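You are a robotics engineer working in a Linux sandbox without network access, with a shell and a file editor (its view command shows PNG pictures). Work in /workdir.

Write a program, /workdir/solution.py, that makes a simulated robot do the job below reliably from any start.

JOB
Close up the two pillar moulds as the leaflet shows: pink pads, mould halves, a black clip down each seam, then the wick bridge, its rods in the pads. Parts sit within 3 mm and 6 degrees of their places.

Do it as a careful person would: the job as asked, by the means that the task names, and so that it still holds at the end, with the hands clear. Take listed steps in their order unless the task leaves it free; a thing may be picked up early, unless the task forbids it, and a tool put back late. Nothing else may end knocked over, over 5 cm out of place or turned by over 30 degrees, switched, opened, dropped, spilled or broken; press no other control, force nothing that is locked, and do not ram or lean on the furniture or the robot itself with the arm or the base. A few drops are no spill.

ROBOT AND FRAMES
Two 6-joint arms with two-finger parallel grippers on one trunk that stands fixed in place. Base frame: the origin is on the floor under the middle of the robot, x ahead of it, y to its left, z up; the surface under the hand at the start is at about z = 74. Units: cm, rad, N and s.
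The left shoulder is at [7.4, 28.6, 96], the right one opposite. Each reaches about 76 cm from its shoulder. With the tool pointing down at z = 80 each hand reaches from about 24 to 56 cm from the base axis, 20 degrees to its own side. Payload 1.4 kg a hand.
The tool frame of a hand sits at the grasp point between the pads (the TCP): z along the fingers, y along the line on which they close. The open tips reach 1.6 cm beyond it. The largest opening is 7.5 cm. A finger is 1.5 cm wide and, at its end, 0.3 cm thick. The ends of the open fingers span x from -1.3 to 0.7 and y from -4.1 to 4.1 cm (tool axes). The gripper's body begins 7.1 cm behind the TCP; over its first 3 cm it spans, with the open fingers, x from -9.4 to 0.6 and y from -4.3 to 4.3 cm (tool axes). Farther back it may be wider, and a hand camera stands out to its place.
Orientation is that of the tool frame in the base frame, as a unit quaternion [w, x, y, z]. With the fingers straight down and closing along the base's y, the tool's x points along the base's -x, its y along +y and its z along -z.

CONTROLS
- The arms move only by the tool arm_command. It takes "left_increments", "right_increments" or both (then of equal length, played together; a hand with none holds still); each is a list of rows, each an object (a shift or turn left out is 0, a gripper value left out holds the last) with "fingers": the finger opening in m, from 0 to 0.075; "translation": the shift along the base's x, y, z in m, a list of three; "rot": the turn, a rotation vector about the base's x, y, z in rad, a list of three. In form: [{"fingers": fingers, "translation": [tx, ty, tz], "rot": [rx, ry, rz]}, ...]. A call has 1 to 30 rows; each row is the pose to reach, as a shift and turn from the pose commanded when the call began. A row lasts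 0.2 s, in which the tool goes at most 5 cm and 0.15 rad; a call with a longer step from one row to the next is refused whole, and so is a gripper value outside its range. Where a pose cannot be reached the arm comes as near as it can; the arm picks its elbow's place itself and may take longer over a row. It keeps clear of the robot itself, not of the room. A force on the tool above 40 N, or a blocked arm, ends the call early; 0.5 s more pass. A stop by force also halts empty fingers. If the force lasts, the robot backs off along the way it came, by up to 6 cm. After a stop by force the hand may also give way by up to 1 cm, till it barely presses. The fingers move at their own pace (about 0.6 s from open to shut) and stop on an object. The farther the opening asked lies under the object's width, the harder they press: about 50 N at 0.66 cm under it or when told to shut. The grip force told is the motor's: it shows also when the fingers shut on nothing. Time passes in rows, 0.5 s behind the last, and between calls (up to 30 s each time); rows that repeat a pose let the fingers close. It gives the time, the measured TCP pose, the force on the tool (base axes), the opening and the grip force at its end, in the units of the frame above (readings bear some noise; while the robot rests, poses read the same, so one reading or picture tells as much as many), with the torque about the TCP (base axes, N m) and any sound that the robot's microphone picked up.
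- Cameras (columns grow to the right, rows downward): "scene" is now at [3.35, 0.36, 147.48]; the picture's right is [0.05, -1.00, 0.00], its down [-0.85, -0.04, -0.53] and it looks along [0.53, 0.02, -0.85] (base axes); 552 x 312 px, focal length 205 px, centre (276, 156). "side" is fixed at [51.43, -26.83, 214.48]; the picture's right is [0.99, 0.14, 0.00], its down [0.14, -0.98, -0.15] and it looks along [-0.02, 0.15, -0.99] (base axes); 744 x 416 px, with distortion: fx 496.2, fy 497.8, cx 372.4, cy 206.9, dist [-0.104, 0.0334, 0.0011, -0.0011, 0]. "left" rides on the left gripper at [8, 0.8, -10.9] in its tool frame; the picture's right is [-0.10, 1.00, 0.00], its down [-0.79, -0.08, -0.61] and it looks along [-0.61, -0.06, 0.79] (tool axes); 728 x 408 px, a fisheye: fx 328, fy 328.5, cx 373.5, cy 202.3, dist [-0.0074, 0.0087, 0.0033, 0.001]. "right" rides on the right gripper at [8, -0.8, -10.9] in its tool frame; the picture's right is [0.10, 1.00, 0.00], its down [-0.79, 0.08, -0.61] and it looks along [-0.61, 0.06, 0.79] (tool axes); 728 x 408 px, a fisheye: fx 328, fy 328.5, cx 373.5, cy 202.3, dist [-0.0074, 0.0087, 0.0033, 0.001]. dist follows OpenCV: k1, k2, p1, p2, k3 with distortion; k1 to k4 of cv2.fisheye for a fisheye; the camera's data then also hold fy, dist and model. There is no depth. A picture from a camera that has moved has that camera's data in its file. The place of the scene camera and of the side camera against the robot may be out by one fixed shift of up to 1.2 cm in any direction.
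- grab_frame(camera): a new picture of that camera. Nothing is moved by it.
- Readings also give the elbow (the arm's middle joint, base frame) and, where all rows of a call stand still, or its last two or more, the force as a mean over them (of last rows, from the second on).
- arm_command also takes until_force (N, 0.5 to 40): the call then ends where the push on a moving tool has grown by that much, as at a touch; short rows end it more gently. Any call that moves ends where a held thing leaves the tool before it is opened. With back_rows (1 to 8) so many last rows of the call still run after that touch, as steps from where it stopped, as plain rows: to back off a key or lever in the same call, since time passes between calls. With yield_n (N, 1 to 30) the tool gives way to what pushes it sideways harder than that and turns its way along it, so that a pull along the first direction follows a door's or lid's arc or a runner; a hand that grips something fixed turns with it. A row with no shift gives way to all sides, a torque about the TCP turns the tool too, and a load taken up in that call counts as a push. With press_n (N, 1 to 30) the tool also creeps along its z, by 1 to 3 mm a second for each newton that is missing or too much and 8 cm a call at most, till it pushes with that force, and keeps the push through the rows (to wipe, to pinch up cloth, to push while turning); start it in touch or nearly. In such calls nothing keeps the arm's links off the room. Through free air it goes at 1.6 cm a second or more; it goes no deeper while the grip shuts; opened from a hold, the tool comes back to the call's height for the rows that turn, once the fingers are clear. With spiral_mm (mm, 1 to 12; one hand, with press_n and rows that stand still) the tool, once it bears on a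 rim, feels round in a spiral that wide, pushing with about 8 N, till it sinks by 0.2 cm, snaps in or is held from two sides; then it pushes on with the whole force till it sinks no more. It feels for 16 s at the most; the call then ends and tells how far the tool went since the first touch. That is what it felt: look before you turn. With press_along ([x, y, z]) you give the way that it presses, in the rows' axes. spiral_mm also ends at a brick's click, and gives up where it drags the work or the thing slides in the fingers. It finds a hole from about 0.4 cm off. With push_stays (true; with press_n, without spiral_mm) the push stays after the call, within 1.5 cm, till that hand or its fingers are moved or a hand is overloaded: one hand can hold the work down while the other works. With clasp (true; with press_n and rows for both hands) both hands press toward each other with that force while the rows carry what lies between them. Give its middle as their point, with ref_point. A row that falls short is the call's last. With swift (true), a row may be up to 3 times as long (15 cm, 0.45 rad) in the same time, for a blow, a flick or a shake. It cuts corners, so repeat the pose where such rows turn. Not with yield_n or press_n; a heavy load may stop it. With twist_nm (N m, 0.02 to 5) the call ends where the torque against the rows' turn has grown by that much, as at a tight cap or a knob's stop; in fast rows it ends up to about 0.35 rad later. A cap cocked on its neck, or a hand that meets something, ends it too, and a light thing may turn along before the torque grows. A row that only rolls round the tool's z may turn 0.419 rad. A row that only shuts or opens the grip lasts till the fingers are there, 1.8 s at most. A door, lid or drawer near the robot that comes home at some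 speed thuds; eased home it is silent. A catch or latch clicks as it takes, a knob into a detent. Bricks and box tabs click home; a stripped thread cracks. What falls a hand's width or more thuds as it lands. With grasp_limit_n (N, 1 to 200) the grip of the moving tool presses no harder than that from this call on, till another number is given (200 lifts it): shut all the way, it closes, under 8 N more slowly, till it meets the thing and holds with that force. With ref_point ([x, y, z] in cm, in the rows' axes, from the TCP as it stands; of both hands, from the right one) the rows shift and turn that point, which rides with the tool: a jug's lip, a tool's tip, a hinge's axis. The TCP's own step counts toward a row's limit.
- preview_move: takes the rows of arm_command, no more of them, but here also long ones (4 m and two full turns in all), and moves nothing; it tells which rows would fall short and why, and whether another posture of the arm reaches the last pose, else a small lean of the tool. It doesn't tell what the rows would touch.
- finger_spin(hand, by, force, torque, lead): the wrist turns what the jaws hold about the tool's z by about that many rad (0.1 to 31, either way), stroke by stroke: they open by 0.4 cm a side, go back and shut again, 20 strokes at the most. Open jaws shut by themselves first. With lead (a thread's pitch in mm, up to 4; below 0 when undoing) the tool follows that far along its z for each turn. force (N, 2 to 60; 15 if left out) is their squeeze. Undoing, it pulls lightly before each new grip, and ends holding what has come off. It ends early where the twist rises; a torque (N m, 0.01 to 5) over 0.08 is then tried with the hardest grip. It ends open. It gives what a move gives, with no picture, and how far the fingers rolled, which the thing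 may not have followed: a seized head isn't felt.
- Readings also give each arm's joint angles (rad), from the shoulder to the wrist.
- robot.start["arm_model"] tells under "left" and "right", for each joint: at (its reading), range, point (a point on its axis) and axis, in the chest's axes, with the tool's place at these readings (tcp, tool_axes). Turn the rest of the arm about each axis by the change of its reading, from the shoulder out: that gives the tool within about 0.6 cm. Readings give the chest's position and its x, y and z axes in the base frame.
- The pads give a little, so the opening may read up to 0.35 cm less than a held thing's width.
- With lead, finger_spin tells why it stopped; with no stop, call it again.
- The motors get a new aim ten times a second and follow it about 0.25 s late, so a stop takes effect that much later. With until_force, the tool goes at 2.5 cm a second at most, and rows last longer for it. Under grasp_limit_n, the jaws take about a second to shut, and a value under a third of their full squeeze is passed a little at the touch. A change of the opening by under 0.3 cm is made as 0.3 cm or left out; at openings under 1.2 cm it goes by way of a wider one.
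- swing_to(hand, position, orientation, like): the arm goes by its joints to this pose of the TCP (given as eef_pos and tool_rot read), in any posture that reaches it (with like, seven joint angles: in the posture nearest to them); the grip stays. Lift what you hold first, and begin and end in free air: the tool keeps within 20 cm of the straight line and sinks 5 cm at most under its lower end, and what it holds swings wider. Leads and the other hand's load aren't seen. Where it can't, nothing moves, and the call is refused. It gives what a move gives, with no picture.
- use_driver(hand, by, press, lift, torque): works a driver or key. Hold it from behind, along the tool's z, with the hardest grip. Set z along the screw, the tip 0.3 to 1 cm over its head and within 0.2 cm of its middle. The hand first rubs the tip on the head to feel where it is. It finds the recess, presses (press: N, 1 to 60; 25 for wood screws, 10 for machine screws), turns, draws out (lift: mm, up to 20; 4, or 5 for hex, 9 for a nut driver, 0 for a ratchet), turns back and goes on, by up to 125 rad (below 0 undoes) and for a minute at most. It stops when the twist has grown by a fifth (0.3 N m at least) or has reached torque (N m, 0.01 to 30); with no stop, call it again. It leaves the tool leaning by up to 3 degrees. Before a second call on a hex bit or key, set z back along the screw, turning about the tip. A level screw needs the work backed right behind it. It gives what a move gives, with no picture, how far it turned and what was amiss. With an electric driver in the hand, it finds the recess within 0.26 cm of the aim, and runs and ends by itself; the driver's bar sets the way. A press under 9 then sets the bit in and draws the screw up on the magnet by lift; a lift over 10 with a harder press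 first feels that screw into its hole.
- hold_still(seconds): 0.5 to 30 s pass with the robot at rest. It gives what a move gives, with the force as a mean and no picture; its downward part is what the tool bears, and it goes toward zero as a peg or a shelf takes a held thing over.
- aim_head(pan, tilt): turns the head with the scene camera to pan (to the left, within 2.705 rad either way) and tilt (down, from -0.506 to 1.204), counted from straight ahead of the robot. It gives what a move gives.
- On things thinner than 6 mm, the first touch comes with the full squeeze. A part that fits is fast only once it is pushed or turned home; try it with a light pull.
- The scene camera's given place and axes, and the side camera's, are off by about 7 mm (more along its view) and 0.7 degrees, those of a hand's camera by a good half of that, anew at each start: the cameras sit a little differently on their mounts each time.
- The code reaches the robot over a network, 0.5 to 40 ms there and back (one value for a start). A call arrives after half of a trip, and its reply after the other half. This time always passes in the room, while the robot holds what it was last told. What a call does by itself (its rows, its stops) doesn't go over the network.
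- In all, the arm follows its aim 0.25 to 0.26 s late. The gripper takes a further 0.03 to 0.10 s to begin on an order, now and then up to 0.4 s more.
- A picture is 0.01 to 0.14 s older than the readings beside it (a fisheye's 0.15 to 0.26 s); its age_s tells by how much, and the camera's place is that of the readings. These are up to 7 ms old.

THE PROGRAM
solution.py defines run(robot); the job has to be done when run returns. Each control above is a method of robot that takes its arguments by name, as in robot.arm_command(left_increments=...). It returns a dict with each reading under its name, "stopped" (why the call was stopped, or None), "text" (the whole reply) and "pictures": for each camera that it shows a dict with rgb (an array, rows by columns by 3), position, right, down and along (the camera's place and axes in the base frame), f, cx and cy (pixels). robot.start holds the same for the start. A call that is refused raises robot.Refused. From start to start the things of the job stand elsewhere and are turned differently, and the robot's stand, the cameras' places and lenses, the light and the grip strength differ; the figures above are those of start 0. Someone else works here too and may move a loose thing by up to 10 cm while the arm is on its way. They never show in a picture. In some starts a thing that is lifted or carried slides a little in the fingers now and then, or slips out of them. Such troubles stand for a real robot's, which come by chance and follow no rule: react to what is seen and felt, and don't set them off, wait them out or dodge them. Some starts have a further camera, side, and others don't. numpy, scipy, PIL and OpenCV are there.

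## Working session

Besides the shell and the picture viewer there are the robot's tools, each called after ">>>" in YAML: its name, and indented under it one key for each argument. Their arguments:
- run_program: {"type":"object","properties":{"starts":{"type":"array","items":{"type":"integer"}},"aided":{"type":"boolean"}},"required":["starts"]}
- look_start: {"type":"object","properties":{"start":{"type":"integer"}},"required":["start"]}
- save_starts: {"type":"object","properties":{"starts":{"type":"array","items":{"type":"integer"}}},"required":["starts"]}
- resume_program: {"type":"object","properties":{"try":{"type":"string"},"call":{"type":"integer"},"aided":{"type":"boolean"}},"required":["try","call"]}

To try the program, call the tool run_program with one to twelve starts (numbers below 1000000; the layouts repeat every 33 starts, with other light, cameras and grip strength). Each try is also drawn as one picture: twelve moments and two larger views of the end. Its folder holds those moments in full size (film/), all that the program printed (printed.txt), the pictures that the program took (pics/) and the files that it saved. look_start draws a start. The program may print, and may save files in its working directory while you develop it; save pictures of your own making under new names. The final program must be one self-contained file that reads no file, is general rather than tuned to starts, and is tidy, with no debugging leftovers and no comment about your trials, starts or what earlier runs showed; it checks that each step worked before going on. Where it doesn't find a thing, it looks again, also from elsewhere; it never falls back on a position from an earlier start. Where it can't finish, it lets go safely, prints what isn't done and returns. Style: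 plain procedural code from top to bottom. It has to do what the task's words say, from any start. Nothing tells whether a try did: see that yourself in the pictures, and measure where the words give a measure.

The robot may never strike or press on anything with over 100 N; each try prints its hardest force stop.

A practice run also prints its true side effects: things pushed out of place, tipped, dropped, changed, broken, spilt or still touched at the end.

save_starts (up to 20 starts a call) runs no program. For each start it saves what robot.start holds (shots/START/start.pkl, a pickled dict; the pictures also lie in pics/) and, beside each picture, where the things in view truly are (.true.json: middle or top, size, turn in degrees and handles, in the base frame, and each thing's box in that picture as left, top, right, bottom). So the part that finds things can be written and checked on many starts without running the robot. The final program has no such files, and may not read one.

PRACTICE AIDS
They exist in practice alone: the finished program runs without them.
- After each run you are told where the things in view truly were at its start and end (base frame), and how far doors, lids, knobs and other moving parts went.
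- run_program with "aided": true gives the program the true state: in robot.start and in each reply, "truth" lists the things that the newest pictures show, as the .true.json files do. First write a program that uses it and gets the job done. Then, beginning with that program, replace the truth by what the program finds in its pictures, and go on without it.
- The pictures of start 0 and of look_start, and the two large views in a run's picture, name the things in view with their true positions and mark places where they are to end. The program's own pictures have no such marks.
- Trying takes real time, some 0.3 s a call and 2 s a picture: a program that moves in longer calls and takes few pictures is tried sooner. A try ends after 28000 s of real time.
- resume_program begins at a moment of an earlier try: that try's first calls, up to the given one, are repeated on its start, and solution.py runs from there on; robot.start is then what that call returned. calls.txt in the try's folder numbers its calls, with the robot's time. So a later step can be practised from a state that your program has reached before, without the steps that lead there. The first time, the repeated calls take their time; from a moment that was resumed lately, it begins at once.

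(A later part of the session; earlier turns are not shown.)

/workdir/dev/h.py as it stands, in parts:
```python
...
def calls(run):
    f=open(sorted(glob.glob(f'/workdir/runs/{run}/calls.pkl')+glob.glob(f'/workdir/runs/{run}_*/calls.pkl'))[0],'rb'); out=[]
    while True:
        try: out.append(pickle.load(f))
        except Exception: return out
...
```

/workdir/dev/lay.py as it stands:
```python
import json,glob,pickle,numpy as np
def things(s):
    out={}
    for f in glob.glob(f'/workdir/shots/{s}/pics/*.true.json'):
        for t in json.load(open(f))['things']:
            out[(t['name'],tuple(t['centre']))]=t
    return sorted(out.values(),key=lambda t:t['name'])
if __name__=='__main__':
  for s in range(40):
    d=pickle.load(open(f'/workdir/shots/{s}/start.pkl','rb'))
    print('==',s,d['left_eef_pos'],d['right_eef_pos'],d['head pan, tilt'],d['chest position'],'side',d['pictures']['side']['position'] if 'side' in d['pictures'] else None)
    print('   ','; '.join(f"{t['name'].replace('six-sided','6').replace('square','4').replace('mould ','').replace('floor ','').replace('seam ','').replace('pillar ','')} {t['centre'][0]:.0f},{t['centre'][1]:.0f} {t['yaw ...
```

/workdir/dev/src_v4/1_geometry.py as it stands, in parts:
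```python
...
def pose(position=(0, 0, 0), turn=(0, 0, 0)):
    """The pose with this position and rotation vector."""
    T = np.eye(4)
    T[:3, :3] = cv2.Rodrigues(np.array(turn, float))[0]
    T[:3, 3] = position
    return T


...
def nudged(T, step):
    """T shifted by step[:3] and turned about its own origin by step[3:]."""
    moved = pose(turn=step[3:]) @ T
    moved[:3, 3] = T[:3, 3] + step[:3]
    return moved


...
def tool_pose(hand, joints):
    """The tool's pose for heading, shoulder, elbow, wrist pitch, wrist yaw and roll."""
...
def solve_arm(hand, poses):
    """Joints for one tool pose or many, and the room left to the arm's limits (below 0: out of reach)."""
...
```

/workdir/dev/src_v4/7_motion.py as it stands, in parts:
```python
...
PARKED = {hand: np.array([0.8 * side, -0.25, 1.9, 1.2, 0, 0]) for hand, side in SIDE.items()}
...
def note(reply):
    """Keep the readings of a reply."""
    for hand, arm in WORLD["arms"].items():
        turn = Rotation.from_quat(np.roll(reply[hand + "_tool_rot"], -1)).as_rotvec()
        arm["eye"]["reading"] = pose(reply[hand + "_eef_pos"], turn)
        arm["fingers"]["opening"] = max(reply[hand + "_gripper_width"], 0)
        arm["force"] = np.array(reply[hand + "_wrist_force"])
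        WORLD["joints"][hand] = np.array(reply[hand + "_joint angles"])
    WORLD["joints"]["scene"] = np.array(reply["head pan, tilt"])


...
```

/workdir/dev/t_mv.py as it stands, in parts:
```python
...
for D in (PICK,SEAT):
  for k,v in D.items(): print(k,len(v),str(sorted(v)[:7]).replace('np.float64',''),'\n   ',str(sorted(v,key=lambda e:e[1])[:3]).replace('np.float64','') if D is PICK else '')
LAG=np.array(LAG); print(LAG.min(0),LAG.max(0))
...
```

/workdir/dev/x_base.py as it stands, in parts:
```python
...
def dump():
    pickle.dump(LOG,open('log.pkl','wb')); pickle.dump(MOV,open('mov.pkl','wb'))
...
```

View /workdir/v/a.png

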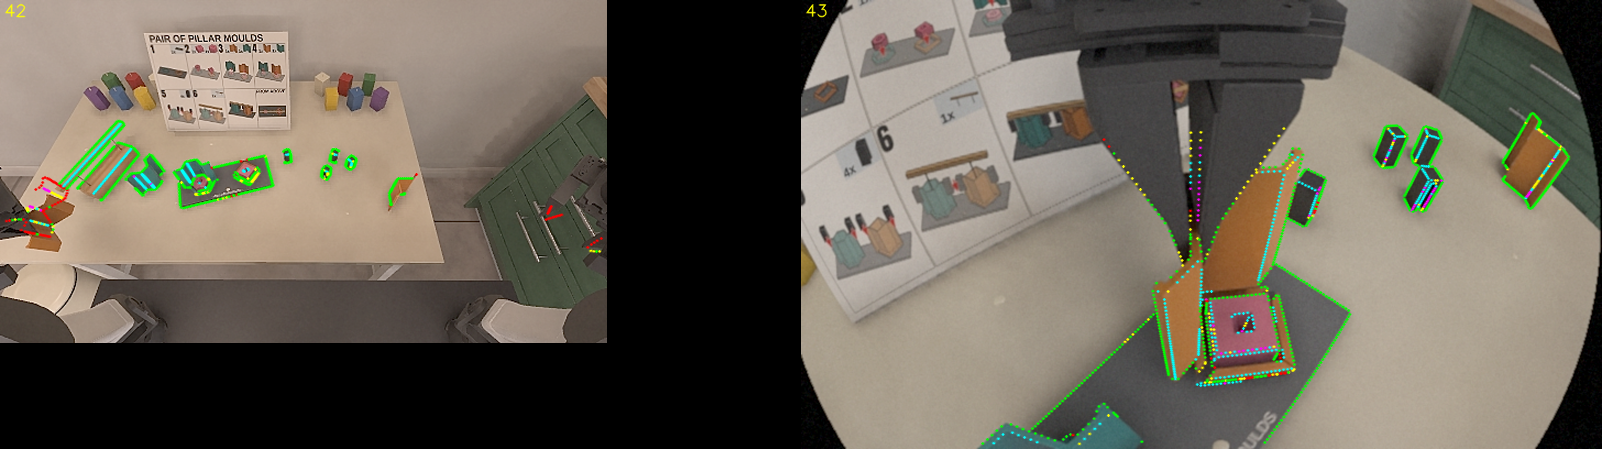

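```bash
cd /workdir/dev; export OMP_NUM_THREADS=1; cat > t_pitch.py <<'E'
exec(open('/workdir/dev/h.py').read())
import os
R=[]
for run in sorted(os.listdir('/workdir/runs')):
    if run[:3] not in sys.argv[1:] or not os.path.exists(f'/workdir/runs/{run}/calls.pkl'): continue
    C=calls(run); cmd={}
    for c in C:
        if c['name']!='arm_command': continue
        h='left' if 'left_increments' in c['kw'] else 'right'; row=c['kw'][h+'_increments'][-1]; r=c['reply']
        T=pose(r[h+'_eef_pos'],Rotation.from_quat(np.roll(r[h+'_tool_rot'],-1)).as_rotvec())
        if h not in cmd: cmd[h]=tool_pose(h,PARKED[h]); continue
        cmd[h]=T if r['stopped'] else nudged(cmd[h],np.r_[np.array(row['translation'])*100,row['rot']])
        q=solve_arm(h,cmd[h])[0]; qr=solve_arm(h,T)[0]
        R.append((run,c['n'],h,q,qr,r[h+'_wrist_force'],r[h+'_torque'],len(c['kw'][h+'_increments'])))
pickle.dump(R,open('/tmp/pitch.pkl','wb'))
E
python t_pitch.py 010 011 012; python - <<'E'
import pickle,numpy as np
np.set_printoptions(suppress=True,linewidth=200,precision=2)
R=pickle.load(open('/tmp/pitch.pkl','rb')); print(len(R))
for lo in np.arange(1.3,1.56,0.03):
    S=[r for r in R if lo<=r[3][3]<lo+.03]
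    if S: 
        d=np.array([r[3][3]-r[4][3] for r in S]); print(round(lo,2),len(S),np.percentile(d,[5,50,95,100]))
for r in R:
    if r[3][3]>1.3 and r[3][3]-r[4][3]>0.05: print(r[0][2:],r[1],r[2][0],r[7],r[3],r[4]-r[3],r[5],r[6])
E
```

```text
8400
1.3 128 [-0.02  0.    0.11  0.55]
1.33 116 [-0.02  0.    0.14  0.54]
1.36 64 [-0.01  0.    0.02  0.04]
1.39 65 [-0.01  0.    0.04  0.39]
1.42 41 [-0.01  0.    0.34  0.39]
1.45 49 [-0.01  0.    0.15  0.37]
1.48 45 [-0.01  0.    0.1   0.34]
1.51 15 [-0.02  0.02  0.5   0.5 ]
1.54 10 [0.01 0.25 0.4  0.52]
0_start19 209 l 13 [-0.33  1.02  0.55  1.48  0.16 -1.77] [-0.   -0.    0.03 -0.08 -0.01 -0.  ] [9.7, -3.3, 1.1] [-0.07, -0.23, -0.01]
0_start19 211 l 9 [-0.33  1.01  0.64  1.49  0.15 -1.77] [ 0.   -0.    0.02 -0.06  0.    0.  ] [4.2, -0.4, -0.3] [-0.1, -0.23, 0.0]
0_start19 336 l 15 [-0.16  0.97  0.64  1.49  0.1  -1.6 ] [-0.01  0.01 -0.01 -0.08 -0.   -0.01] [-11.8, 2.0, -4.6] [-0.09, -0.51, 0.01]
0_start19 348 l 7 [-0.15  0.9   0.9   1.35  0.07 -1.58] [-0.   -0.07  0.14 -0.12 -0.   -0.01] [-0.8, 0.7, -0.4] [0.02, -0.02, -0.01]
0_start8 327 r 22 [-0.08  1.02  0.69  1.47 -0.19 -1.95] [-0.01 -0.02  0.02 -0.06  0.   -0.  ] [-2.4, 0.1, -2.2] [-0.03, -0.33, 0.0]
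1_start10 188 l 13 [-0.09  1.15  0.69  1.5   0.25 -0.72] [ 0.   -0.05  0.02 -0.08  0.01 -0.  ] [-12.8, 2.5, 2.4] [-0.05, -0.54, 0.02]
1_start10 195 l 14 [-0.09  1.15  0.67  1.51  0.25 -0.72] [ 0.01 -0.03 -0.03 -0.1  -0.01 -0.  ] [-12.5, 2.4, 4.5] [-0.19, -0.76, 0.04]
1_start10 217 l 17 [2.07 0.72 0.24 1.64 0.4  0.96] [-1.21 -0.94  1.61 -0.34 -0.46 -0.95] [2.2, 1.9, 3.1] [-0.06, -0.05, 0.01]
1_start10 239 l 22 [-1.88 -0.08  2.13  1.88 -0.38 -2.64] [ 0.98  1.09 -1.23 -0.79 -0.03  1.36] [-0.1, 0.2, 1.5] [0.03, 0.0, -0.01]
1_start10 240 l 1 [-1.88 -0.08  2.13  1.88 -0.38 -2.64] [ 0.98  1.09 -1.23 -0.79 -0.03  1.36] [0.7, -0.3, 0.7] [0.03, 0.05, 0.01]
1_start10 242 l 9 [-1.87 -0.07  2.17  1.78 -0.37 -2.67] [ 0.97  1.08 -1.2  -0.78 -0.02  1.35] [1.0, -1.9, 1.1] [0.0, 0.04, -0.03]
1_start10 244 l 9 [-1.87 -0.06  2.15  1.8  -0.38 -2.67] [ 0.96  1.07 -1.19 -0.79 -0.01  1.34] [4.4, -4.4, 0.7] [0.0, 0.04, -0.04]
1_start10 246 l 9 [-1.88 -0.02  2.23  1.68 -0.37 -2.67] [ 0.97  1.06 -1.22 -0.75 -0.02  1.35] [-0.1, 1.2, 0.1] [0.02, 0.03, -0.05]
1_start10 248 l 3 [-1.88 -0.02  2.23  1.68 -0.37 -2.67] [ 0.97  1.06 -1.22 -0.75 -0.02  1.35] [0.1, -0.6, 0.6] [0.03, 0.11, -0.03]
1_start10 249 l 8 [-1.88 -0.07  2.11  1.85 -0.37 -2.67] [ 0.97  1.08 -1.17 -0.81 -0.02  1.35] [-0.4, 0.1, -1.9] [-0.02, 0.04, -0.03]
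1_start10 275 l 13 [-2.34 -0.11  1.94  1.64 -0.33 -2.01] [ 1.32  1.11 -1.06 -0.43  0.34  1.5 ] [1.5, -3.5, 0.0] [0.01, -0.02, 0.03]
1_start10 277 l 9 [-2.34 -0.1   2.04  1.52 -0.36 -1.99] [ 1.31  1.13 -1.1  -0.42  0.4   1.51] [-0.1, 0.1, 0.6] [-0.02, 0.06, 0.02]
1_start10 279 l 9 [-2.35 -0.06  2.13  1.41 -0.35 -2.  ] [ 1.31  1.12 -1.13 -0.39  0.37  1.51] [-2.6, 4.5, 0.1] [-0.04, 0.03, 0.0]
1_start10 281 l 3 [-2.35 -0.06  2.13  1.41 -0.35 -2.  ] [ 1.31  1.13 -1.14 -0.39  0.37  1.51] [-4.0, 8.0, -0.4] [-0.05, 0.01, 0.0]
1_start10 282 l 8 [-2.35 -0.09  1.99  1.58 -0.35 -2.  ] [ 1.31  1.12 -1.08 -0.43  0.37  1.51] [-4.8, 8.6, -0.4] [-0.06, 0.0, -0.03]
1_start10 284 l 15 [-2.57 -0.6   2.34  1.45 -0.47 -1.3 ] [ 1.62  1.56 -1.3  -0.34  0.52  1.77] [0.1, 0.3, 0.7] [0.02, -0.03, 0.07]
1_start10 286 l 10 [-2.52 -0.65  2.48  1.36 -0.51 -1.25] [ 1.6   1.66 -1.41 -0.34  0.55  1.74] [0.1, 0.4, 1.0] [0.0, 0.06, -0.01]
1_start10 288 l 9 [-2.53 -0.61  2.46  1.35 -0.52 -1.25] [ 1.58  1.62 -1.38 -0.36  0.54  1.74] [-0.4, 0.6, -0.3] [-0.01, 0.02, -0.07]
1_start10 290 l 4 [-2.53 -0.61  2.48  1.33 -0.52 -1.25] [ 1.58  1.62 -1.39 -0.35  0.54  1.73] [0.9, -1.3, -0.3] [0.01, 0.05, -0.02]
1_start10 291 l 3 [-2.52 -0.58  2.48  1.3  -0.51 -1.24] [ 1.57  1.59 -1.39 -0.33  0.53  1.71] [1.8, -1.5, -0.1] [-0.02, 0.04, -0.04]
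1_start10 292 l 3 [-2.52 -0.58  2.48  1.3  -0.51 -1.24] [ 1.57  1.6  -1.4  -0.32  0.53  1.71] [-0.2, 1.9, -0.1] [0.01, 0.04, -0.03]
1_start10 293 l 7 [-2.52 -0.58  2.34  1.44 -0.51 -1.24] [ 1.57  1.57 -1.32 -0.36  0.53  1.72] [-0.1, 0.2, -1.7] [-0.06, 0.01, -0.05]
1_start10 295 l 7 [-2.51 -0.56  2.25  1.51 -0.51 -1.22] [ 1.55  1.54 -1.3  -0.34  0.52  1.69] [-1.2, 2.1, 0.2] [-0.01, 0.01, -0.01]
1_start10 297 l 9 [-2.53 -0.6   2.37  1.43 -0.52 -1.25] [ 1.58  1.57 -1.32 -0.39  0.54  1.73] [0.4, 1.6, 0.3] [0.02, 0.06, -0.03]
1_start10 299 l 9 [-2.52 -0.58  2.47  1.31 -0.51 -1.24] [ 1.56  1.61 -1.41 -0.32  0.53  1.72] [-2.7, 4.2, 0.1] [0.02, -0.01, 0.0]
1_start10 301 l 3 [-2.52 -0.58  2.47  1.31 -0.51 -1.24] [ 1.56  1.61 -1.41 -0.32  0.53  1.71] [-0.4, 0.3, 0.4] [-0.02, 0.03, -0.02]
1_start10 302 l 8 [-2.52 -0.58  2.31  1.47 -0.51 -1.24] [ 1.57  1.57 -1.31 -0.37  0.53  1.71] [1.9, -3.1, -1.1] [-0.03, 0.01, 0.04]
1_start10 304 l 14 [-2.22 -0.62  2.38  1.65 -0.44 -1.69] [ 1.41  1.67 -1.5  -0.5   0.42  1.61] [1.6, -0.4, 1.0] [0.0, 0.03, 0.01]
1_start10 306 l 9 [-2.28 -0.66  2.49  1.59 -0.42 -1.77] [ 1.5   1.7  -1.48 -0.56  0.44  1.69] [-0.5, -0.4, 0.5] [0.02, 0.03, -0.01]
1_start10 308 l 9 [-2.3  -0.64  2.48  1.58 -0.41 -1.77] [ 1.5   1.68 -1.47 -0.54  0.43  1.7 ] [-0.2, 0.8, -0.4] [0.01, 0.03, 0.0]
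1_start10 310 l 6 [-2.3  -0.64  2.52  1.54 -0.41 -1.77] [ 1.5   1.69 -1.5  -0.52  0.43  1.7 ] [2.1, -0.8, 2.1] [0.02, 0.0, -0.02]
1_start10 311 l 3 [-2.29 -0.62  2.5   1.53 -0.41 -1.75] [ 1.48  1.67 -1.49 -0.5   0.42  1.67] [-6.1, 8.3, 1.6] [-0.07, -0.02, -0.07]
1_start10 312 l 3 [-2.29 -0.62  2.5   1.53 -0.41 -1.75] [ 1.48  1.68 -1.5  -0.5   0.42  1.67] [-2.0, 2.3, 0.6] [0.03, -0.01, -0.01]
1_start10 313 l 7 [-2.29 -0.62  2.36  1.66 -0.41 -1.75] [ 1.48  1.66 -1.42 -0.53  0.42  1.66] [0.4, 1.1, -1.0] [-0.02, -0.02, -0.02]
1_start10 315 l 18 [-1.55 -0.55  2.27  1.9  -0.1  -2.56] [ 0.85  1.36 -1.03 -0.85  0.06  1.01] [-3.5, 3.3, 0.9] [-0.02, 0.02, -0.03]
1_start10 317 l 9 [-1.62 -0.63  2.4   1.79 -0.05 -2.62] [ 0.93  1.42 -0.99 -0.9   0.07  1.07] [0.5, 1.2, 0.3] [0.0, 0.04, 0.01]
1_start10 319 l 9 [-1.65 -0.62  2.39  1.79 -0.04 -2.64] [ 0.95  1.4  -0.97 -0.9   0.07  1.09] [0.6, 0.3, 1.1] [-0.01, -0.01, -0.03]
1_start10 321 l 9 [-1.65 -0.61  2.48  1.69 -0.04 -2.64] [ 0.95  1.44 -1.04 -0.87  0.07  1.09] [-0.3, 0.3, 1.3] [-0.06, 0.01, -0.02]
1_start10 323 l 3 [-1.65 -0.61  2.48  1.69 -0.04 -2.64] [ 0.95  1.44 -1.04 -0.88  0.07  1.09] [1.9, -1.2, 2.4] [0.04, 0.07, -0.04]
1_start10 324 l 8 [-1.65 -0.61  2.32  1.84 -0.04 -2.64] [ 0.95  1.38 -0.93 -0.92  0.06  1.09] [-0.5, 0.7, -0.3] [-0.03, 0.03, -0.01]
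1_start10 326 l 11 [-1.45 -0.77  2.41  1.91  0.03 -2.78] [ 0.79  1.43 -0.81 -1.1  -0.02  0.91] [1.3, -1.1, 0.4] [-0.01, 0.02, -0.04]
1_start10 328 l 9 [-1.3  -0.82  2.52  1.85 -0.   -2.65] [ 0.67  1.53 -0.89 -1.09  0.04  0.79] [0.5, -0.2, 0.9] [-0.03, 0.03, -0.01]
1_start10 330 l 6 [-1.3  -0.82  2.56  1.82 -0.   -2.65] [ 0.67  1.54 -0.92 -1.08  0.04  0.79] [0.4, -0.3, 1.8] [0.06, 0.02, 0.02]
1_start10 331 l 3 [-1.34 -0.82  2.55  1.81  0.02 -2.68] [ 0.7   1.54 -0.91 -1.08  0.01  0.81] [3.4, -0.8, 1.3] [0.09, 0.0, -0.05]
1_start10 332 l 3 [-1.34 -0.82  2.55  1.81  0.02 -2.68] [ 0.7   1.54 -0.91 -1.09  0.02  0.81] [0.2, 0.5, 1.7] [0.03, 0.01, 0.0]
1_start10 333 l 7 [-1.33 -0.8   2.4   1.93  0.02 -2.67] [ 0.69  1.47 -0.79 -1.11  0.02  0.81] [-0.2, 1.0, -0.7] [0.05, -0.02, -0.03]
1_start10 335 l 19 [2.07 0.71 0.24 1.67 0.51 0.96] [-1.27 -0.97  1.68 -0.47 -0.52 -0.97] [1.3, 0.3, 2.0] [-0.02, -0.01, 0.0]
1_start10 418 l 22 [-3.06 -0.79  2.31  1.89 -0.31 -1.8 ] [ 2.27  1.69 -1.21 -0.67  0.31  2.43] [0.3, -0.4, 1.0] [0.04, 0.01, 0.03]
1_start10 420 l 10 [-3.   -0.77  2.47  1.75 -0.42 -1.78] [ 2.19  1.64 -1.21 -0.8   0.44  2.39] [0.3, 0.2, 1.5] [-0.03, 0.02, -0.01]
1_start10 422 l 9 [-2.98 -0.78  2.56  1.67 -0.42 -1.77] [ 2.16  1.69 -1.28 -0.78  0.44  2.35] [0.4, 0.0, 0.2] [0.01, 0.05, -0.01]
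1_start10 424 l 3 [-2.98 -0.78  2.56  1.67 -0.42 -1.77] [ 2.16  1.69 -1.28 -0.78  0.44  2.36] [0.3, 0.4, 1.4] [-0.02, 0.01, -0.01]
1_start10 425 l 8 [-2.98 -0.76  2.39  1.81 -0.42 -1.77] [ 2.16  1.63 -1.16 -0.82  0.44  2.36] [0.4, -0.2, -1.2] [0.01, -0.01, 0.0]
1_start10 427 l 11 [-3.13 -0.8   2.43  1.73 -0.45 -1.54] [ 2.28  1.62 -1.11 -0.77  0.47  2.45] [-0.1, 1.0, 0.9] [0.03, 0.01, 0.02]
1_start10 429 l 9 [-3.13 -0.84  2.53  1.68 -0.45 -1.54] [ 2.29  1.71 -1.21 -0.76  0.47  2.47] [-0.9, 1.1, 0.8] [-0.01, 0.05, -0.04]
1_start10 431 l 6 [-3.13 -0.85  2.56  1.64 -0.45 -1.54] [ 2.29  1.73 -1.23 -0.76  0.46  2.46] [-0.1, 1.4, 2.5] [-0.05, 0.01, 0.01]
1_start10 432 l 3 [-3.06 -0.83  2.56  1.61 -0.46 -1.46] [ 2.21  1.72 -1.23 -0.72  0.46  2.37] [4.6, -3.5, -0.2] [0.01, 0.05, -0.05]
1_start10 433 l 3 [-3.06 -0.83  2.56  1.61 -0.46 -1.46] [ 2.2   1.72 -1.23 -0.73  0.46  2.37] [0.2, -0.6, 0.3] [0.04, 0.02, 0.01]
1_start10 434 l 7 [-3.06 -0.81  2.41  1.73 -0.46 -1.46] [ 2.2   1.65 -1.11 -0.76  0.46  2.37] [0.5, -0.2, -0.7] [-0.07, -0.02, -0.02]
1_start10 436 l 22 [2.06 0.71 0.24 1.69 0.52 1.  ] [-1.29 -0.95  1.67 -0.49 -0.53 -0.98] [1.4, 0.4, 2.0] [-0.03, 0.04, -0.01]
1_start10 437 l 2 [2.07 0.71 0.24 1.67 0.51 0.96] [-1.27 -0.97  1.68 -0.47 -0.52 -0.96] [-0.4, -2.1, -2.4] [0.04, -0.02, 0.02]
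1_start11 334 r 10 [-1.08 -0.65  2.7   1.48 -0.2  -0.6 ] [ 0.11  0.16 -0.29 -0.12  0.07  0.23] [1.5, -0.5, 2.2] [-0.02, 0.07, 0.01]
1_start11 358 r 8 [-0.84 -0.45  2.16  1.31 -0.19 -0.14] [ 0.04  0.21 -0.26 -0.11  0.18  0.13] [-0.4, 0.9, -1.5] [-0.04, -0.03, 0.01]
1_start11 370 r 9 [-0.84 -0.45  2.16  1.31 -0.19 -0.14] [ 0.04  0.21 -0.26 -0.11  0.18  0.13] [-1.1, 1.3, -1.8] [-0.05, 0.04, -0.01]
1_start11 417 r 14 [-0.84 -0.45  2.16  1.31 -0.19 -0.14] [ 0.04  0.21 -0.27 -0.11  0.18  0.13] [1.0, -1.1, 0.6] [0.02, -0.02, 0.03]
1_start11 433 r 22 [ 1.04  1.28  0.24  1.33 -0.3  -0.44] [-0.14 -0.55  0.9  -0.54  0.06  0.01] [-2.2, -4.1, -1.2] [-0.04, -0.02, -0.03]
1_start11 434 r 1 [ 1.04  1.28  0.24  1.33 -0.3  -0.44] [-0.14 -0.55  0.9  -0.54  0.06  0.01] [-1.6, -2.1, -0.1] [0.0, -0.01, 0.0]
1_start11 444 l 22 [ 0.78 -0.13  1.73  1.33 -0.01 -0.06] [ 0.02 -0.11  0.17 -0.14  0.02  0.06] [0.4, 0.4, 0.5] [-0.01, -0.04, -0.06]
1_start11 445 l 1 [ 0.78 -0.13  1.73  1.33 -0.01 -0.06] [ 0.02 -0.11  0.17 -0.14  0.02  0.06] [0.1, -0.4, 0.2] [-0.01, -0.01, -0.02]
1_start11 446 r 8 [ 1.04  1.31  0.24  1.3  -0.29 -0.44] [-0.13 -0.52  0.9  -0.55  0.06  0.  ] [-0.1, -0.3, -1.1] [-0.01, -0.05, -0.03]
1_start11 455 r 13 [-0.84 -0.45  2.16  1.31 -0.19 -0.14] [ 0.03  0.2  -0.26 -0.1   0.18  0.13] [0.5, -2.1, 0.6] [0.04, 0.02, 0.02]
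1_start11 467 r 5 [-0.84 -0.45  2.16  1.31 -0.19 -0.14] [ 0.04  0.21 -0.27 -0.1   0.18  0.12] [1.0, -0.5, 0.4] [-0.02, 0.04, 0.02]
1_start11 470 l 21 [ 0.78 -0.13  1.73  1.33 -0.01 -0.06] [ 0.02 -0.12  0.18 -0.13  0.01  0.06] [0.4, -0.4, -0.6] [0.09, 0.04, -0.03]
1_start11 471 r 22 [ 1.21  1.08  0.24  1.77  0.34 -0.86] [-0.16 -0.45  0.61 -0.45 -0.06 -0.17] [1.7, 1.7, 0.9] [-0.1, -0.02, -0.05]
1_start11 472 r 9 [ 1.54  1.31  0.24  1.61  0.43 -1.09] [-0.13 -0.41  0.48 -0.42 -0.04 -0.14] [1.8, 1.1, 5.5] [0.18, 0.31, 0.05]
1_start11 474 r 16 [ 1.59  0.76  1.26  1.47  0.15 -0.03] [-0.06 -0.51  0.55 -0.2   0.24 -0.01] [1.6, -2.7, 4.0] [0.15, -0.18, -0.08]
1_start11 490 l 21 [ 0.78 -0.13  1.73  1.33 -0.01 -0.06] [ 0.02 -0.12  0.18 -0.14  0.01  0.06] [1.4, 0.9, -0.7] [0.03, 0.01, -0.01]
1_start11 491 r 22 [ 1.21  1.07  0.24  1.75  0.32 -0.87] [-0.16 -0.46  0.61 -0.45 -0.06 -0.16] [-4.5, -7.9, -5.5] [0.05, 0.04, 0.0]
1_start11 492 r 9 [ 1.53  1.3   0.24  1.6   0.41 -1.11] [-0.13 -0.41  0.52 -0.43 -0.06 -0.13] [1.5, 5.1, 0.7] [-0.09, -0.14, -0.11]
1_start11 494 r 17 [1.57 0.75 1.19 1.55 0.21 0.  ] [-0.06 -0.49  0.56 -0.26  0.19 -0.04] [0.4, 0.5, 0.3] [-0.04, 0.03, -0.02]
1_start11 512 l 21 [ 0.78 -0.13  1.73  1.33 -0.01 -0.06] [ 0.02 -0.11  0.18 -0.13  0.01  0.06] [-0.3, -1.6, -0.7] [0.03, 0.01, -0.04]
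1_start11 513 r 22 [ 1.21  1.07  0.24  1.75  0.32 -0.87] [-0.17 -0.47  0.64 -0.46 -0.06 -0.16] [1.5, 2.7, 1.7] [-0.04, 0.07, -0.03]
1_start11 514 r 9 [ 1.54  1.3   0.24  1.6   0.41 -1.11] [-0.12 -0.41  0.5  -0.41 -0.08 -0.13] [0.3, 3.9, 4.2] [0.11, 0.31, 0.1]
1_start11 516 r 16 [1.57 0.75 1.18 1.56 0.21 0.  ] [-0.06 -0.49  0.56 -0.26  0.19 -0.03] [0.0, -1.4, -0.6] [0.02, 0.03, 0.01]
1_start11 528 l 21 [ 0.78 -0.13  1.73  1.33 -0.01 -0.06] [ 0.03 -0.12  0.18 -0.13  0.02  0.06] [-0.5, -1.5, -1.8] [0.05, 0.02, -0.01]
1_start11 529 r 22 [ 1.21  1.07  0.24  1.75  0.32 -0.87] [-0.16 -0.48  0.66 -0.47 -0.06 -0.17] [-3.5, -6.9, -4.3] [0.01, 0.0, -0.01]
1_start11 530 r 9 [ 1.54  1.3   0.24  1.6   0.41 -1.11] [-0.12 -0.42  0.51 -0.41 -0.09 -0.14] [1.2, 1.3, 4.2] [0.06, 0.26, 0.08]
1_start11 532 r 16 [1.57 0.75 1.17 1.57 0.2  0.01] [-0.05 -0.49  0.56 -0.26  0.2  -0.03] [0.5, 0.5, 1.2] [-0.07, 0.02, 0.0]
1_start11 546 l 21 [ 0.78 -0.13  1.73  1.33 -0.01 -0.06] [ 0.03 -0.12  0.18 -0.14  0.01  0.06] [-1.3, -2.8, -3.6] [0.07, -0.01, 0.07]
1_start11 547 r 22 [ 1.21  1.07  0.24  1.75  0.32 -0.87] [-0.17 -0.45  0.61 -0.45 -0.07 -0.17] [-2.2, -3.8, -3.1] [0.04, 0.07, -0.02]
1_start11 548 r 9 [ 1.53  1.3   0.24  1.6   0.41 -1.11] [-0.12 -0.41  0.5  -0.4  -0.07 -0.14] [0.7, 2.1, 4.5] [0.11, 0.37, 0.06]
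1_start11 550 r 16 [1.57 0.75 1.19 1.56 0.21 0.  ] [-0.06 -0.49  0.56 -0.25  0.19 -0.04] [0.2, -0.5, 0.1] [-0.03, 0.03, 0.02]
1_start11 562 l 21 [ 0.78 -0.13  1.73  1.33 -0.01 -0.06] [ 0.02 -0.11  0.17 -0.13  0.01  0.06] [0.1, -0.9, -1.7] [0.01, 0.01, -0.02]
1_start11 563 r 22 [ 1.21  1.07  0.24  1.75  0.32 -0.86] [-0.16 -0.47  0.65 -0.47 -0.06 -0.16] [-4.8, -8.4, -4.8] [0.05, -0.04, -0.01]
1_start11 564 r 9 [ 1.54  1.3   0.24  1.6   0.41 -1.11] [-0.12 -0.42  0.53 -0.42 -0.08 -0.13] [-0.2, -7.2, 1.7] [0.23, 0.45, 0.08]
1_start11 566 r 16 [1.56 0.74 1.19 1.56 0.21 0.  ] [-0.06 -0.49  0.55 -0.25  0.19 -0.04] [-0.8, 0.1, 0.0] [-0.04, 0.04, -0.02]
1_start11 578 l 21 [ 0.78 -0.13  1.73  1.33 -0.01 -0.06] [ 0.02 -0.12  0.18 -0.13  0.01  0.06] [-0.1, -0.1, -0.5] [0.03, -0.03, -0.01]
1_start11 579 r 22 [ 1.21  1.07  0.24  1.75  0.32 -0.86] [-0.16 -0.47  0.64 -0.46 -0.06 -0.16] [2.6, 6.1, 3.6] [-0.07, 0.11, 0.02]
1_start11 580 r 9 [ 1.54  1.3   0.24  1.6   0.41 -1.1 ] [-0.12 -0.41  0.51 -0.4  -0.08 -0.14] [1.6, 1.9, 3.7] [0.07, 0.38, 0.14]
1_start11 582 r 16 [1.56 0.75 1.19 1.56 0.21 0.  ] [-0.06 -0.48  0.56 -0.26  0.19 -0.03] [-0.1, 0.3, 1.6] [-0.08, -0.01, -0.02]
1_start11 589 r 10 [-1.43  0.85  1.16  1.49  0.18 -0.55] [-0.01 -0.35 -0.04 -0.19 -0.33  0.05] [-0.2, 2.0, -1.7] [-0.02, 0.01, 0.01]
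1_start11 606 l 21 [ 0.78 -0.13  1.73  1.33 -0.01 -0.06] [ 0.02 -0.12  0.18 -0.14  0.01  0.05] [1.4, 1.0, 0.7] [0.01, 0.01, -0.05]
1_start11 607 r 22 [ 1.31  1.37  0.24  1.91  0.76 -0.45] [-0.26 -0.76  0.64 -0.63 -0.49 -0.55] [-4.1, -8.3, -5.9] [0.01, -0.03, -0.01]
1_start11 608 r 9 [ 1.64  1.58  0.24  1.68  0.92 -0.72] [-0.22 -0.7   0.51 -0.49 -0.57 -0.51] [-0.2, 0.9, 3.5] [0.15, 0.32, 0.1]
1_start11 610 r 16 [1.61 1.36 0.77 1.95 0.25 0.25] [-0.09 -1.09  0.97 -0.63  0.15 -0.25] [-0.9, 0.8, 0.7] [-0.03, 0.01, -0.03]
1_start11 614 r 14 [-0.82  0.94  1.85  1.3   0.18  0.05] [ 0.01 -1.18  0.06 -0.09 -0.17 -0.05] [-1.2, 1.6, -2.4] [0.01, 0.01, 0.02]
1_start11 617 r 11 [-1.33  1.69  0.24  2.02  0.61 -0.35] [-0.12 -1.14  0.8  -0.66 -0.8  -0.32] [-0.8, 4.7, -1.5] [-0.02, 0.05, -0.04]
1_start11 619 r 11 [-0.82  0.94  1.85  1.3   0.18  0.05] [ 0.01 -1.18  0.05 -0.09 -0.19 -0.05] [0.6, -1.9, 0.4] [0.07, 0.02, 0.04]
1_start11 626 r 20 [0.42 1.68 1.26 1.73 0.86 0.42] [-0.29 -1.65  0.77 -0.83 -0.46 -1.36] [-1.4, 0.2, -0.3] [0.02, 0.05, -0.01]
1_start11 628 r 16 [1.14 2.06 0.24 2.33 1.19 0.38] [-0.37 -1.79  1.52 -1.55 -0.88 -1.75] [0.3, 1.1, 0.9] [-0.04, 0.0, -0.04]
1_start11 630 r 22 [-0.5   0.96  1.79  1.34  0.28  0.09] [-0.09 -1.14  0.04 -0.16 -0.24 -0.28] [3.7, -2.2, 2.5] [-0.05, 0.05, 0.02]
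1_start11 631 r 5 [-0.82  0.94  1.85  1.3   0.18  0.05] [ 0.01 -1.19  0.06 -0.1  -0.18 -0.05] [0.8, 0.1, -0.8] [-0.01, 0.03, 0.01]
1_start11 634 l 21 [ 0.78 -0.13  1.73  1.33 -0.01 -0.06] [ 0.02 -0.12  0.18 -0.14  0.01  0.06] [0.3, -1.4, -1.5] [-0.01, 0.01, -0.02]
1_start11 635 r 22 [1.33 1.75 0.24 2.4  0.96 0.31] [-0.28 -1.15  0.64 -1.11 -0.68 -1.33] [1.1, 2.7, 1.4] [-0.02, 0.04, 0.0]
1_start11 636 r 9 [1.67 1.94 0.24 2.46 1.18 0.38] [-0.24 -1.05  0.52 -1.27 -0.84 -1.62] [1.1, 0.7, 6.0] [0.12, 0.39, 0.12]
1_start11 638 r 16 [1.6  2.04 0.24 2.4  0.21 0.46] [-0.09 -1.77  1.51 -1.08  0.19 -0.48] [0.2, 4.1, 0.4] [-0.07, 0.02, -0.01]
1_start11 642 r 14 [-0.89  1.81  1.05  1.83  0.3   0.26] [ 0.08 -2.07  0.86 -0.62 -0.3  -0.25] [0.7, 0.4, -1.1] [0.02, 0.06, -0.04]
1_start11 645 r 10 [-1.39  2.06  0.24  2.41  0.68  0.23] [-0.04 -1.56  0.88 -1.1  -0.82 -0.71] [0.2, 1.7, -1.7] [-0.05, 0.04, -0.04]
1_start11 647 r 10 [-0.89  1.81  1.05  1.83  0.3   0.26] [ 0.08 -2.06  0.85 -0.61 -0.31 -0.26] [0.4, -1.4, 0.3] [0.08, 0.05, 0.01]
2_start10 422 l 15 [-0.44  0.91  0.46  1.5   0.22  0.88] [-0.   -0.02  0.04 -0.11  0.   -0.01] [-7.7, 3.9, -5.4] [-0.25, -0.5, -0.02]
2_start10 424 l 9 [-0.45  0.91  0.49  1.53  0.23  0.87] [ 0.   -0.    0.01 -0.13  0.01  0.  ] [2.1, -1.2, -1.4] [-0.26, -0.59, -0.02]
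2_start10 426 l 9 [-0.45  0.9   0.51  1.55  0.22  0.86] [ 0.   -0.01  0.03 -0.13  0.01  0.01] [1.0, 0.1, -1.6] [-0.28, -0.58, -0.04]
2_start10 428 l 9 [-0.46  0.94  0.47  1.59  0.21  0.85] [ 0.01 -0.06  0.11 -0.16  0.02  0.02] [2.5, -0.7, -0.9] [-0.26, -0.45, -0.04]
2_start10 430 l 10 [-0.47  0.94  0.67  1.42  0.2   0.85] [ 0.01 -0.06  0.08 -0.05  0.02  0.02] [2.0, -0.5, 0.9] [-0.01, 0.04, -0.03]
2_start10 434 l 6 [-0.46  0.9   0.46  1.58  0.22  0.87] [ 0.01 -0.09  0.13 -0.15  0.02  0.01] [-6.4, 2.7, -4.1] [-0.18, -0.37, 0.0]
2_start10 436 l 10 [-0.46  1.07  0.24  1.62  0.21  0.85] [ 0.01 -0.15  0.27 -0.24  0.02  0.02] [-6.8, 2.7, -4.5] [-0.26, -0.44, -0.04]
2_start10 438 l 9 [-0.47  1.06  0.24  1.62  0.21  0.84] [ 0.01 -0.13  0.22 -0.23  0.02  0.01] [-3.6, 1.6, -2.7] [-0.27, -0.48, -0.01]
2_start10 440 l 10 [-0.47  0.98  0.42  1.61  0.2   0.84] [ 0.01 -0.08  0.13 -0.2   0.02  0.01] [-4.6, 1.9, -4.5] [-0.32, -0.66, 0.01]
2_start10 442 l 10 [-0.47  0.97  0.66  1.44  0.2   0.84] [ 0.01 -0.06  0.08 -0.09  0.02  0.02] [3.0, -1.6, 1.0] [-0.08, -0.04, 0.03]
2_start10 444 l 10 [-0.47  0.92  0.72  1.33  0.19  0.83] [ 0.01 -0.06  0.08 -0.05  0.02  0.01] [-0.7, 1.1, -0.2] [-0.01, 0.0, -0.04]
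2_start10 458 l 11 [-0.46  0.91  0.66  1.42  0.22  0.86] [ 0.01 -0.16  0.26 -0.2   0.01  0.01] [-3.6, 0.9, -1.1] [0.01, -0.03, 0.0]
2_start10 472 l 6 [-0.36  0.83  0.62  1.54  0.24  0.94] [ 0.01 -0.16  0.26 -0.19  0.01  0.01] [-4.5, 1.5, -3.0] [0.03, -0.02, 0.05]
2_start10 474 l 9 [-0.35  0.8   0.74  1.45  0.24  0.96] [ 0.01 -0.14  0.22 -0.17  0.01  0.01] [1.4, -0.6, 0.4] [0.02, 0.03, -0.06]
2_start15 288 r 10 [-2.26 -1.16  2.9   1.63 -0.38 -2.16] [ 1.73  0.3  -0.52 -0.37  0.31  1.95] [-0.2, -1.6, 0.5] [-0.03, -0.04, 0.0]
2_start18 424 l 9 [-0.4   0.76  0.83  1.52  0.03 -1.96] [ 0.   -0.01  0.   -0.05  0.01  0.01] [0.7, 0.4, -0.8] [-0.11, -0.2, -0.01]
2_start18 426 l 9 [-0.4   0.77  0.83  1.54  0.03 -1.95] [ 0.   -0.    0.01 -0.06  0.   -0.  ] [-3.3, 1.2, -2.6] [-0.15, -0.29, -0.05]
```

```bash
cd /workdir/dev; export OMP_NUM_THREADS=1; python - <<'E'
exec(open('/workdir/dev/h.py').read())
C=calls('012_start15'); r=C[282]['reply']; print([k for k in r if not k.startswith(('left','right'))]); print(r['text'].split('head pan')[1][:400])
R=pickle.load(open('/tmp/pitch.pkl','rb'))
S=[r for r in R if r[4][3]>1.435 and abs(r[3]-r[4]).max()<0.04]
import collections
print(sorted(collections.Counter((round(r[4][4],1),round(r[4][5]*2)/2) for r in S).items()).__repr__().replace('np.float64',''))
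E
```

```text
['stopped', 'text', 'clock', 'chest position', 'chest axes', 'head pan, tilt', 'truth']
, tilt: [0.0, 0.998]
[(((-0.6), -1.5), 1), (((-0.5), -1.5), 1), (((-0.3), -1.0), 1), (((-0.3), -0.5), 1), (((-0.2), 1.5), 4), (((-0.2), 2.0), 1), (((-0.1), -2.0), 2), (((-0.1), -1.5), 4), (((-0.1), -1.0), 1), (((-0.1), -0.5), 1), (((-0.1), 0.5), 4), (((-0.1), 1.5), 1), (((-0.1), 2.0), 4), (((0.0), -2.0), 3), (((0.0), -1.5), 3), (((-0.0), -1.0), 8), (((0.0), -0.5), 3), (((0.0), 0.0), 10), (((0.0), 0.5), 15), (((0.0), 1.0), 2), (((0.0), 1.5), 1), (((0.1), -1.5), 1), (((0.1), -0.5), 2), (((0.1), 0.0), 8), (((0.1), 0.5), 5), (((0.1), 1.0), 1), (((0.1), 1.5), 2), (((0.1), 2.0), 2), (((0.2), 1.0), 3), (((0.2), 1.5), 1), (((0.3), 1.0), 1)]
```

```bash
cd /workdir/dev; cat ed.py; grep -n "STANCES" -A8 src/2_shapes.py | head -40; grep -n "def grade" -A22 src/4_vision.py
```

```text
import glob
def sub(old,new,count=1):
    hits=[f for f in sorted(glob.glob('/workdir/dev/src/*.py')) if old in open(f).read()]
    n=sum(open(f).read().count(old) for f in hits)
    assert n==count or (count==0 and n),(n,old)
    for f in hits:
        s=open(f).read(); open(f,'w').write(s.replace(old,new))
def func(name,new):
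    """replace a whole top-level function (new='' deletes it)"""
    import re
    for f in sorted(glob.glob('/workdir/dev/src/*.py')):
        s=open(f).read(); m=re.search(r'^def %s\(.*?(?=^\S|\Z)'%name,s,re.M|re.S)
        if m:
            new=new.strip('\n'); open(f,'w').write((s[:m.start()]+(new+'\n\n\n' if new else '')+s[m.end():]).rstrip('\n')+'\n'); return
    raise KeyError(name)
149:STANCES = {kind: [(pose(turn=X * roll * DEG) @ pose(turn=Z * spin * DEG), period) for roll, spin, period in ways]
150-           for kinds, ways in {
151-               ("base",): [(0, 0, 360)],
152-               ("block", "loaded block"): [(0, 0, 180)],
153-               ("pad6",): [(0, 0, 60), (180, 0, 60), (90, 0, 360)],
154-               ("pad4",): [(0, 0, 90), (180, 0, 90), (90, 45, 360)],
155-               ("half6",): [(0, 0, 360), (90, 0, 180), (-90, 0, 180)],
156-               ("half4",): [(0, 0, 360), (90, 0, 180), (-90, 30.3, 360)],
157-               ("clip", "unread clip"): [(0, 0, 90), (90, 0, 180)],
255:def grade(view, marks, bodies):
256-    """Note for each body how many outline marks are in view and what share of its marks lie on edges."""
257-    good = np.zeros(len(marks["owner"]))
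258-    if len(good):
259-        offset, found = find_edges(view, marks, project(view, mark_points(marks)), 2.5)
260-        good = found * np.exp(-0.5 * (offset / (0.6 + marks["noise"])) ** 2)
261-    for body in bodies:
262-        own = marks["owner"] == body["number"]
263-        outline, creases = good[own & marks["outline"]], good[own & ~marks["outline"]]
264-        body["seen"], body["creases"] = len(outline), creases.sum() / (len(creases) + 5)
265-        body["agrees"] = max((outline.sum() + share * creases.sum()) / max(len(outline) + share * len(creases), 1)
266-                             for share in (0, 0.5))
```

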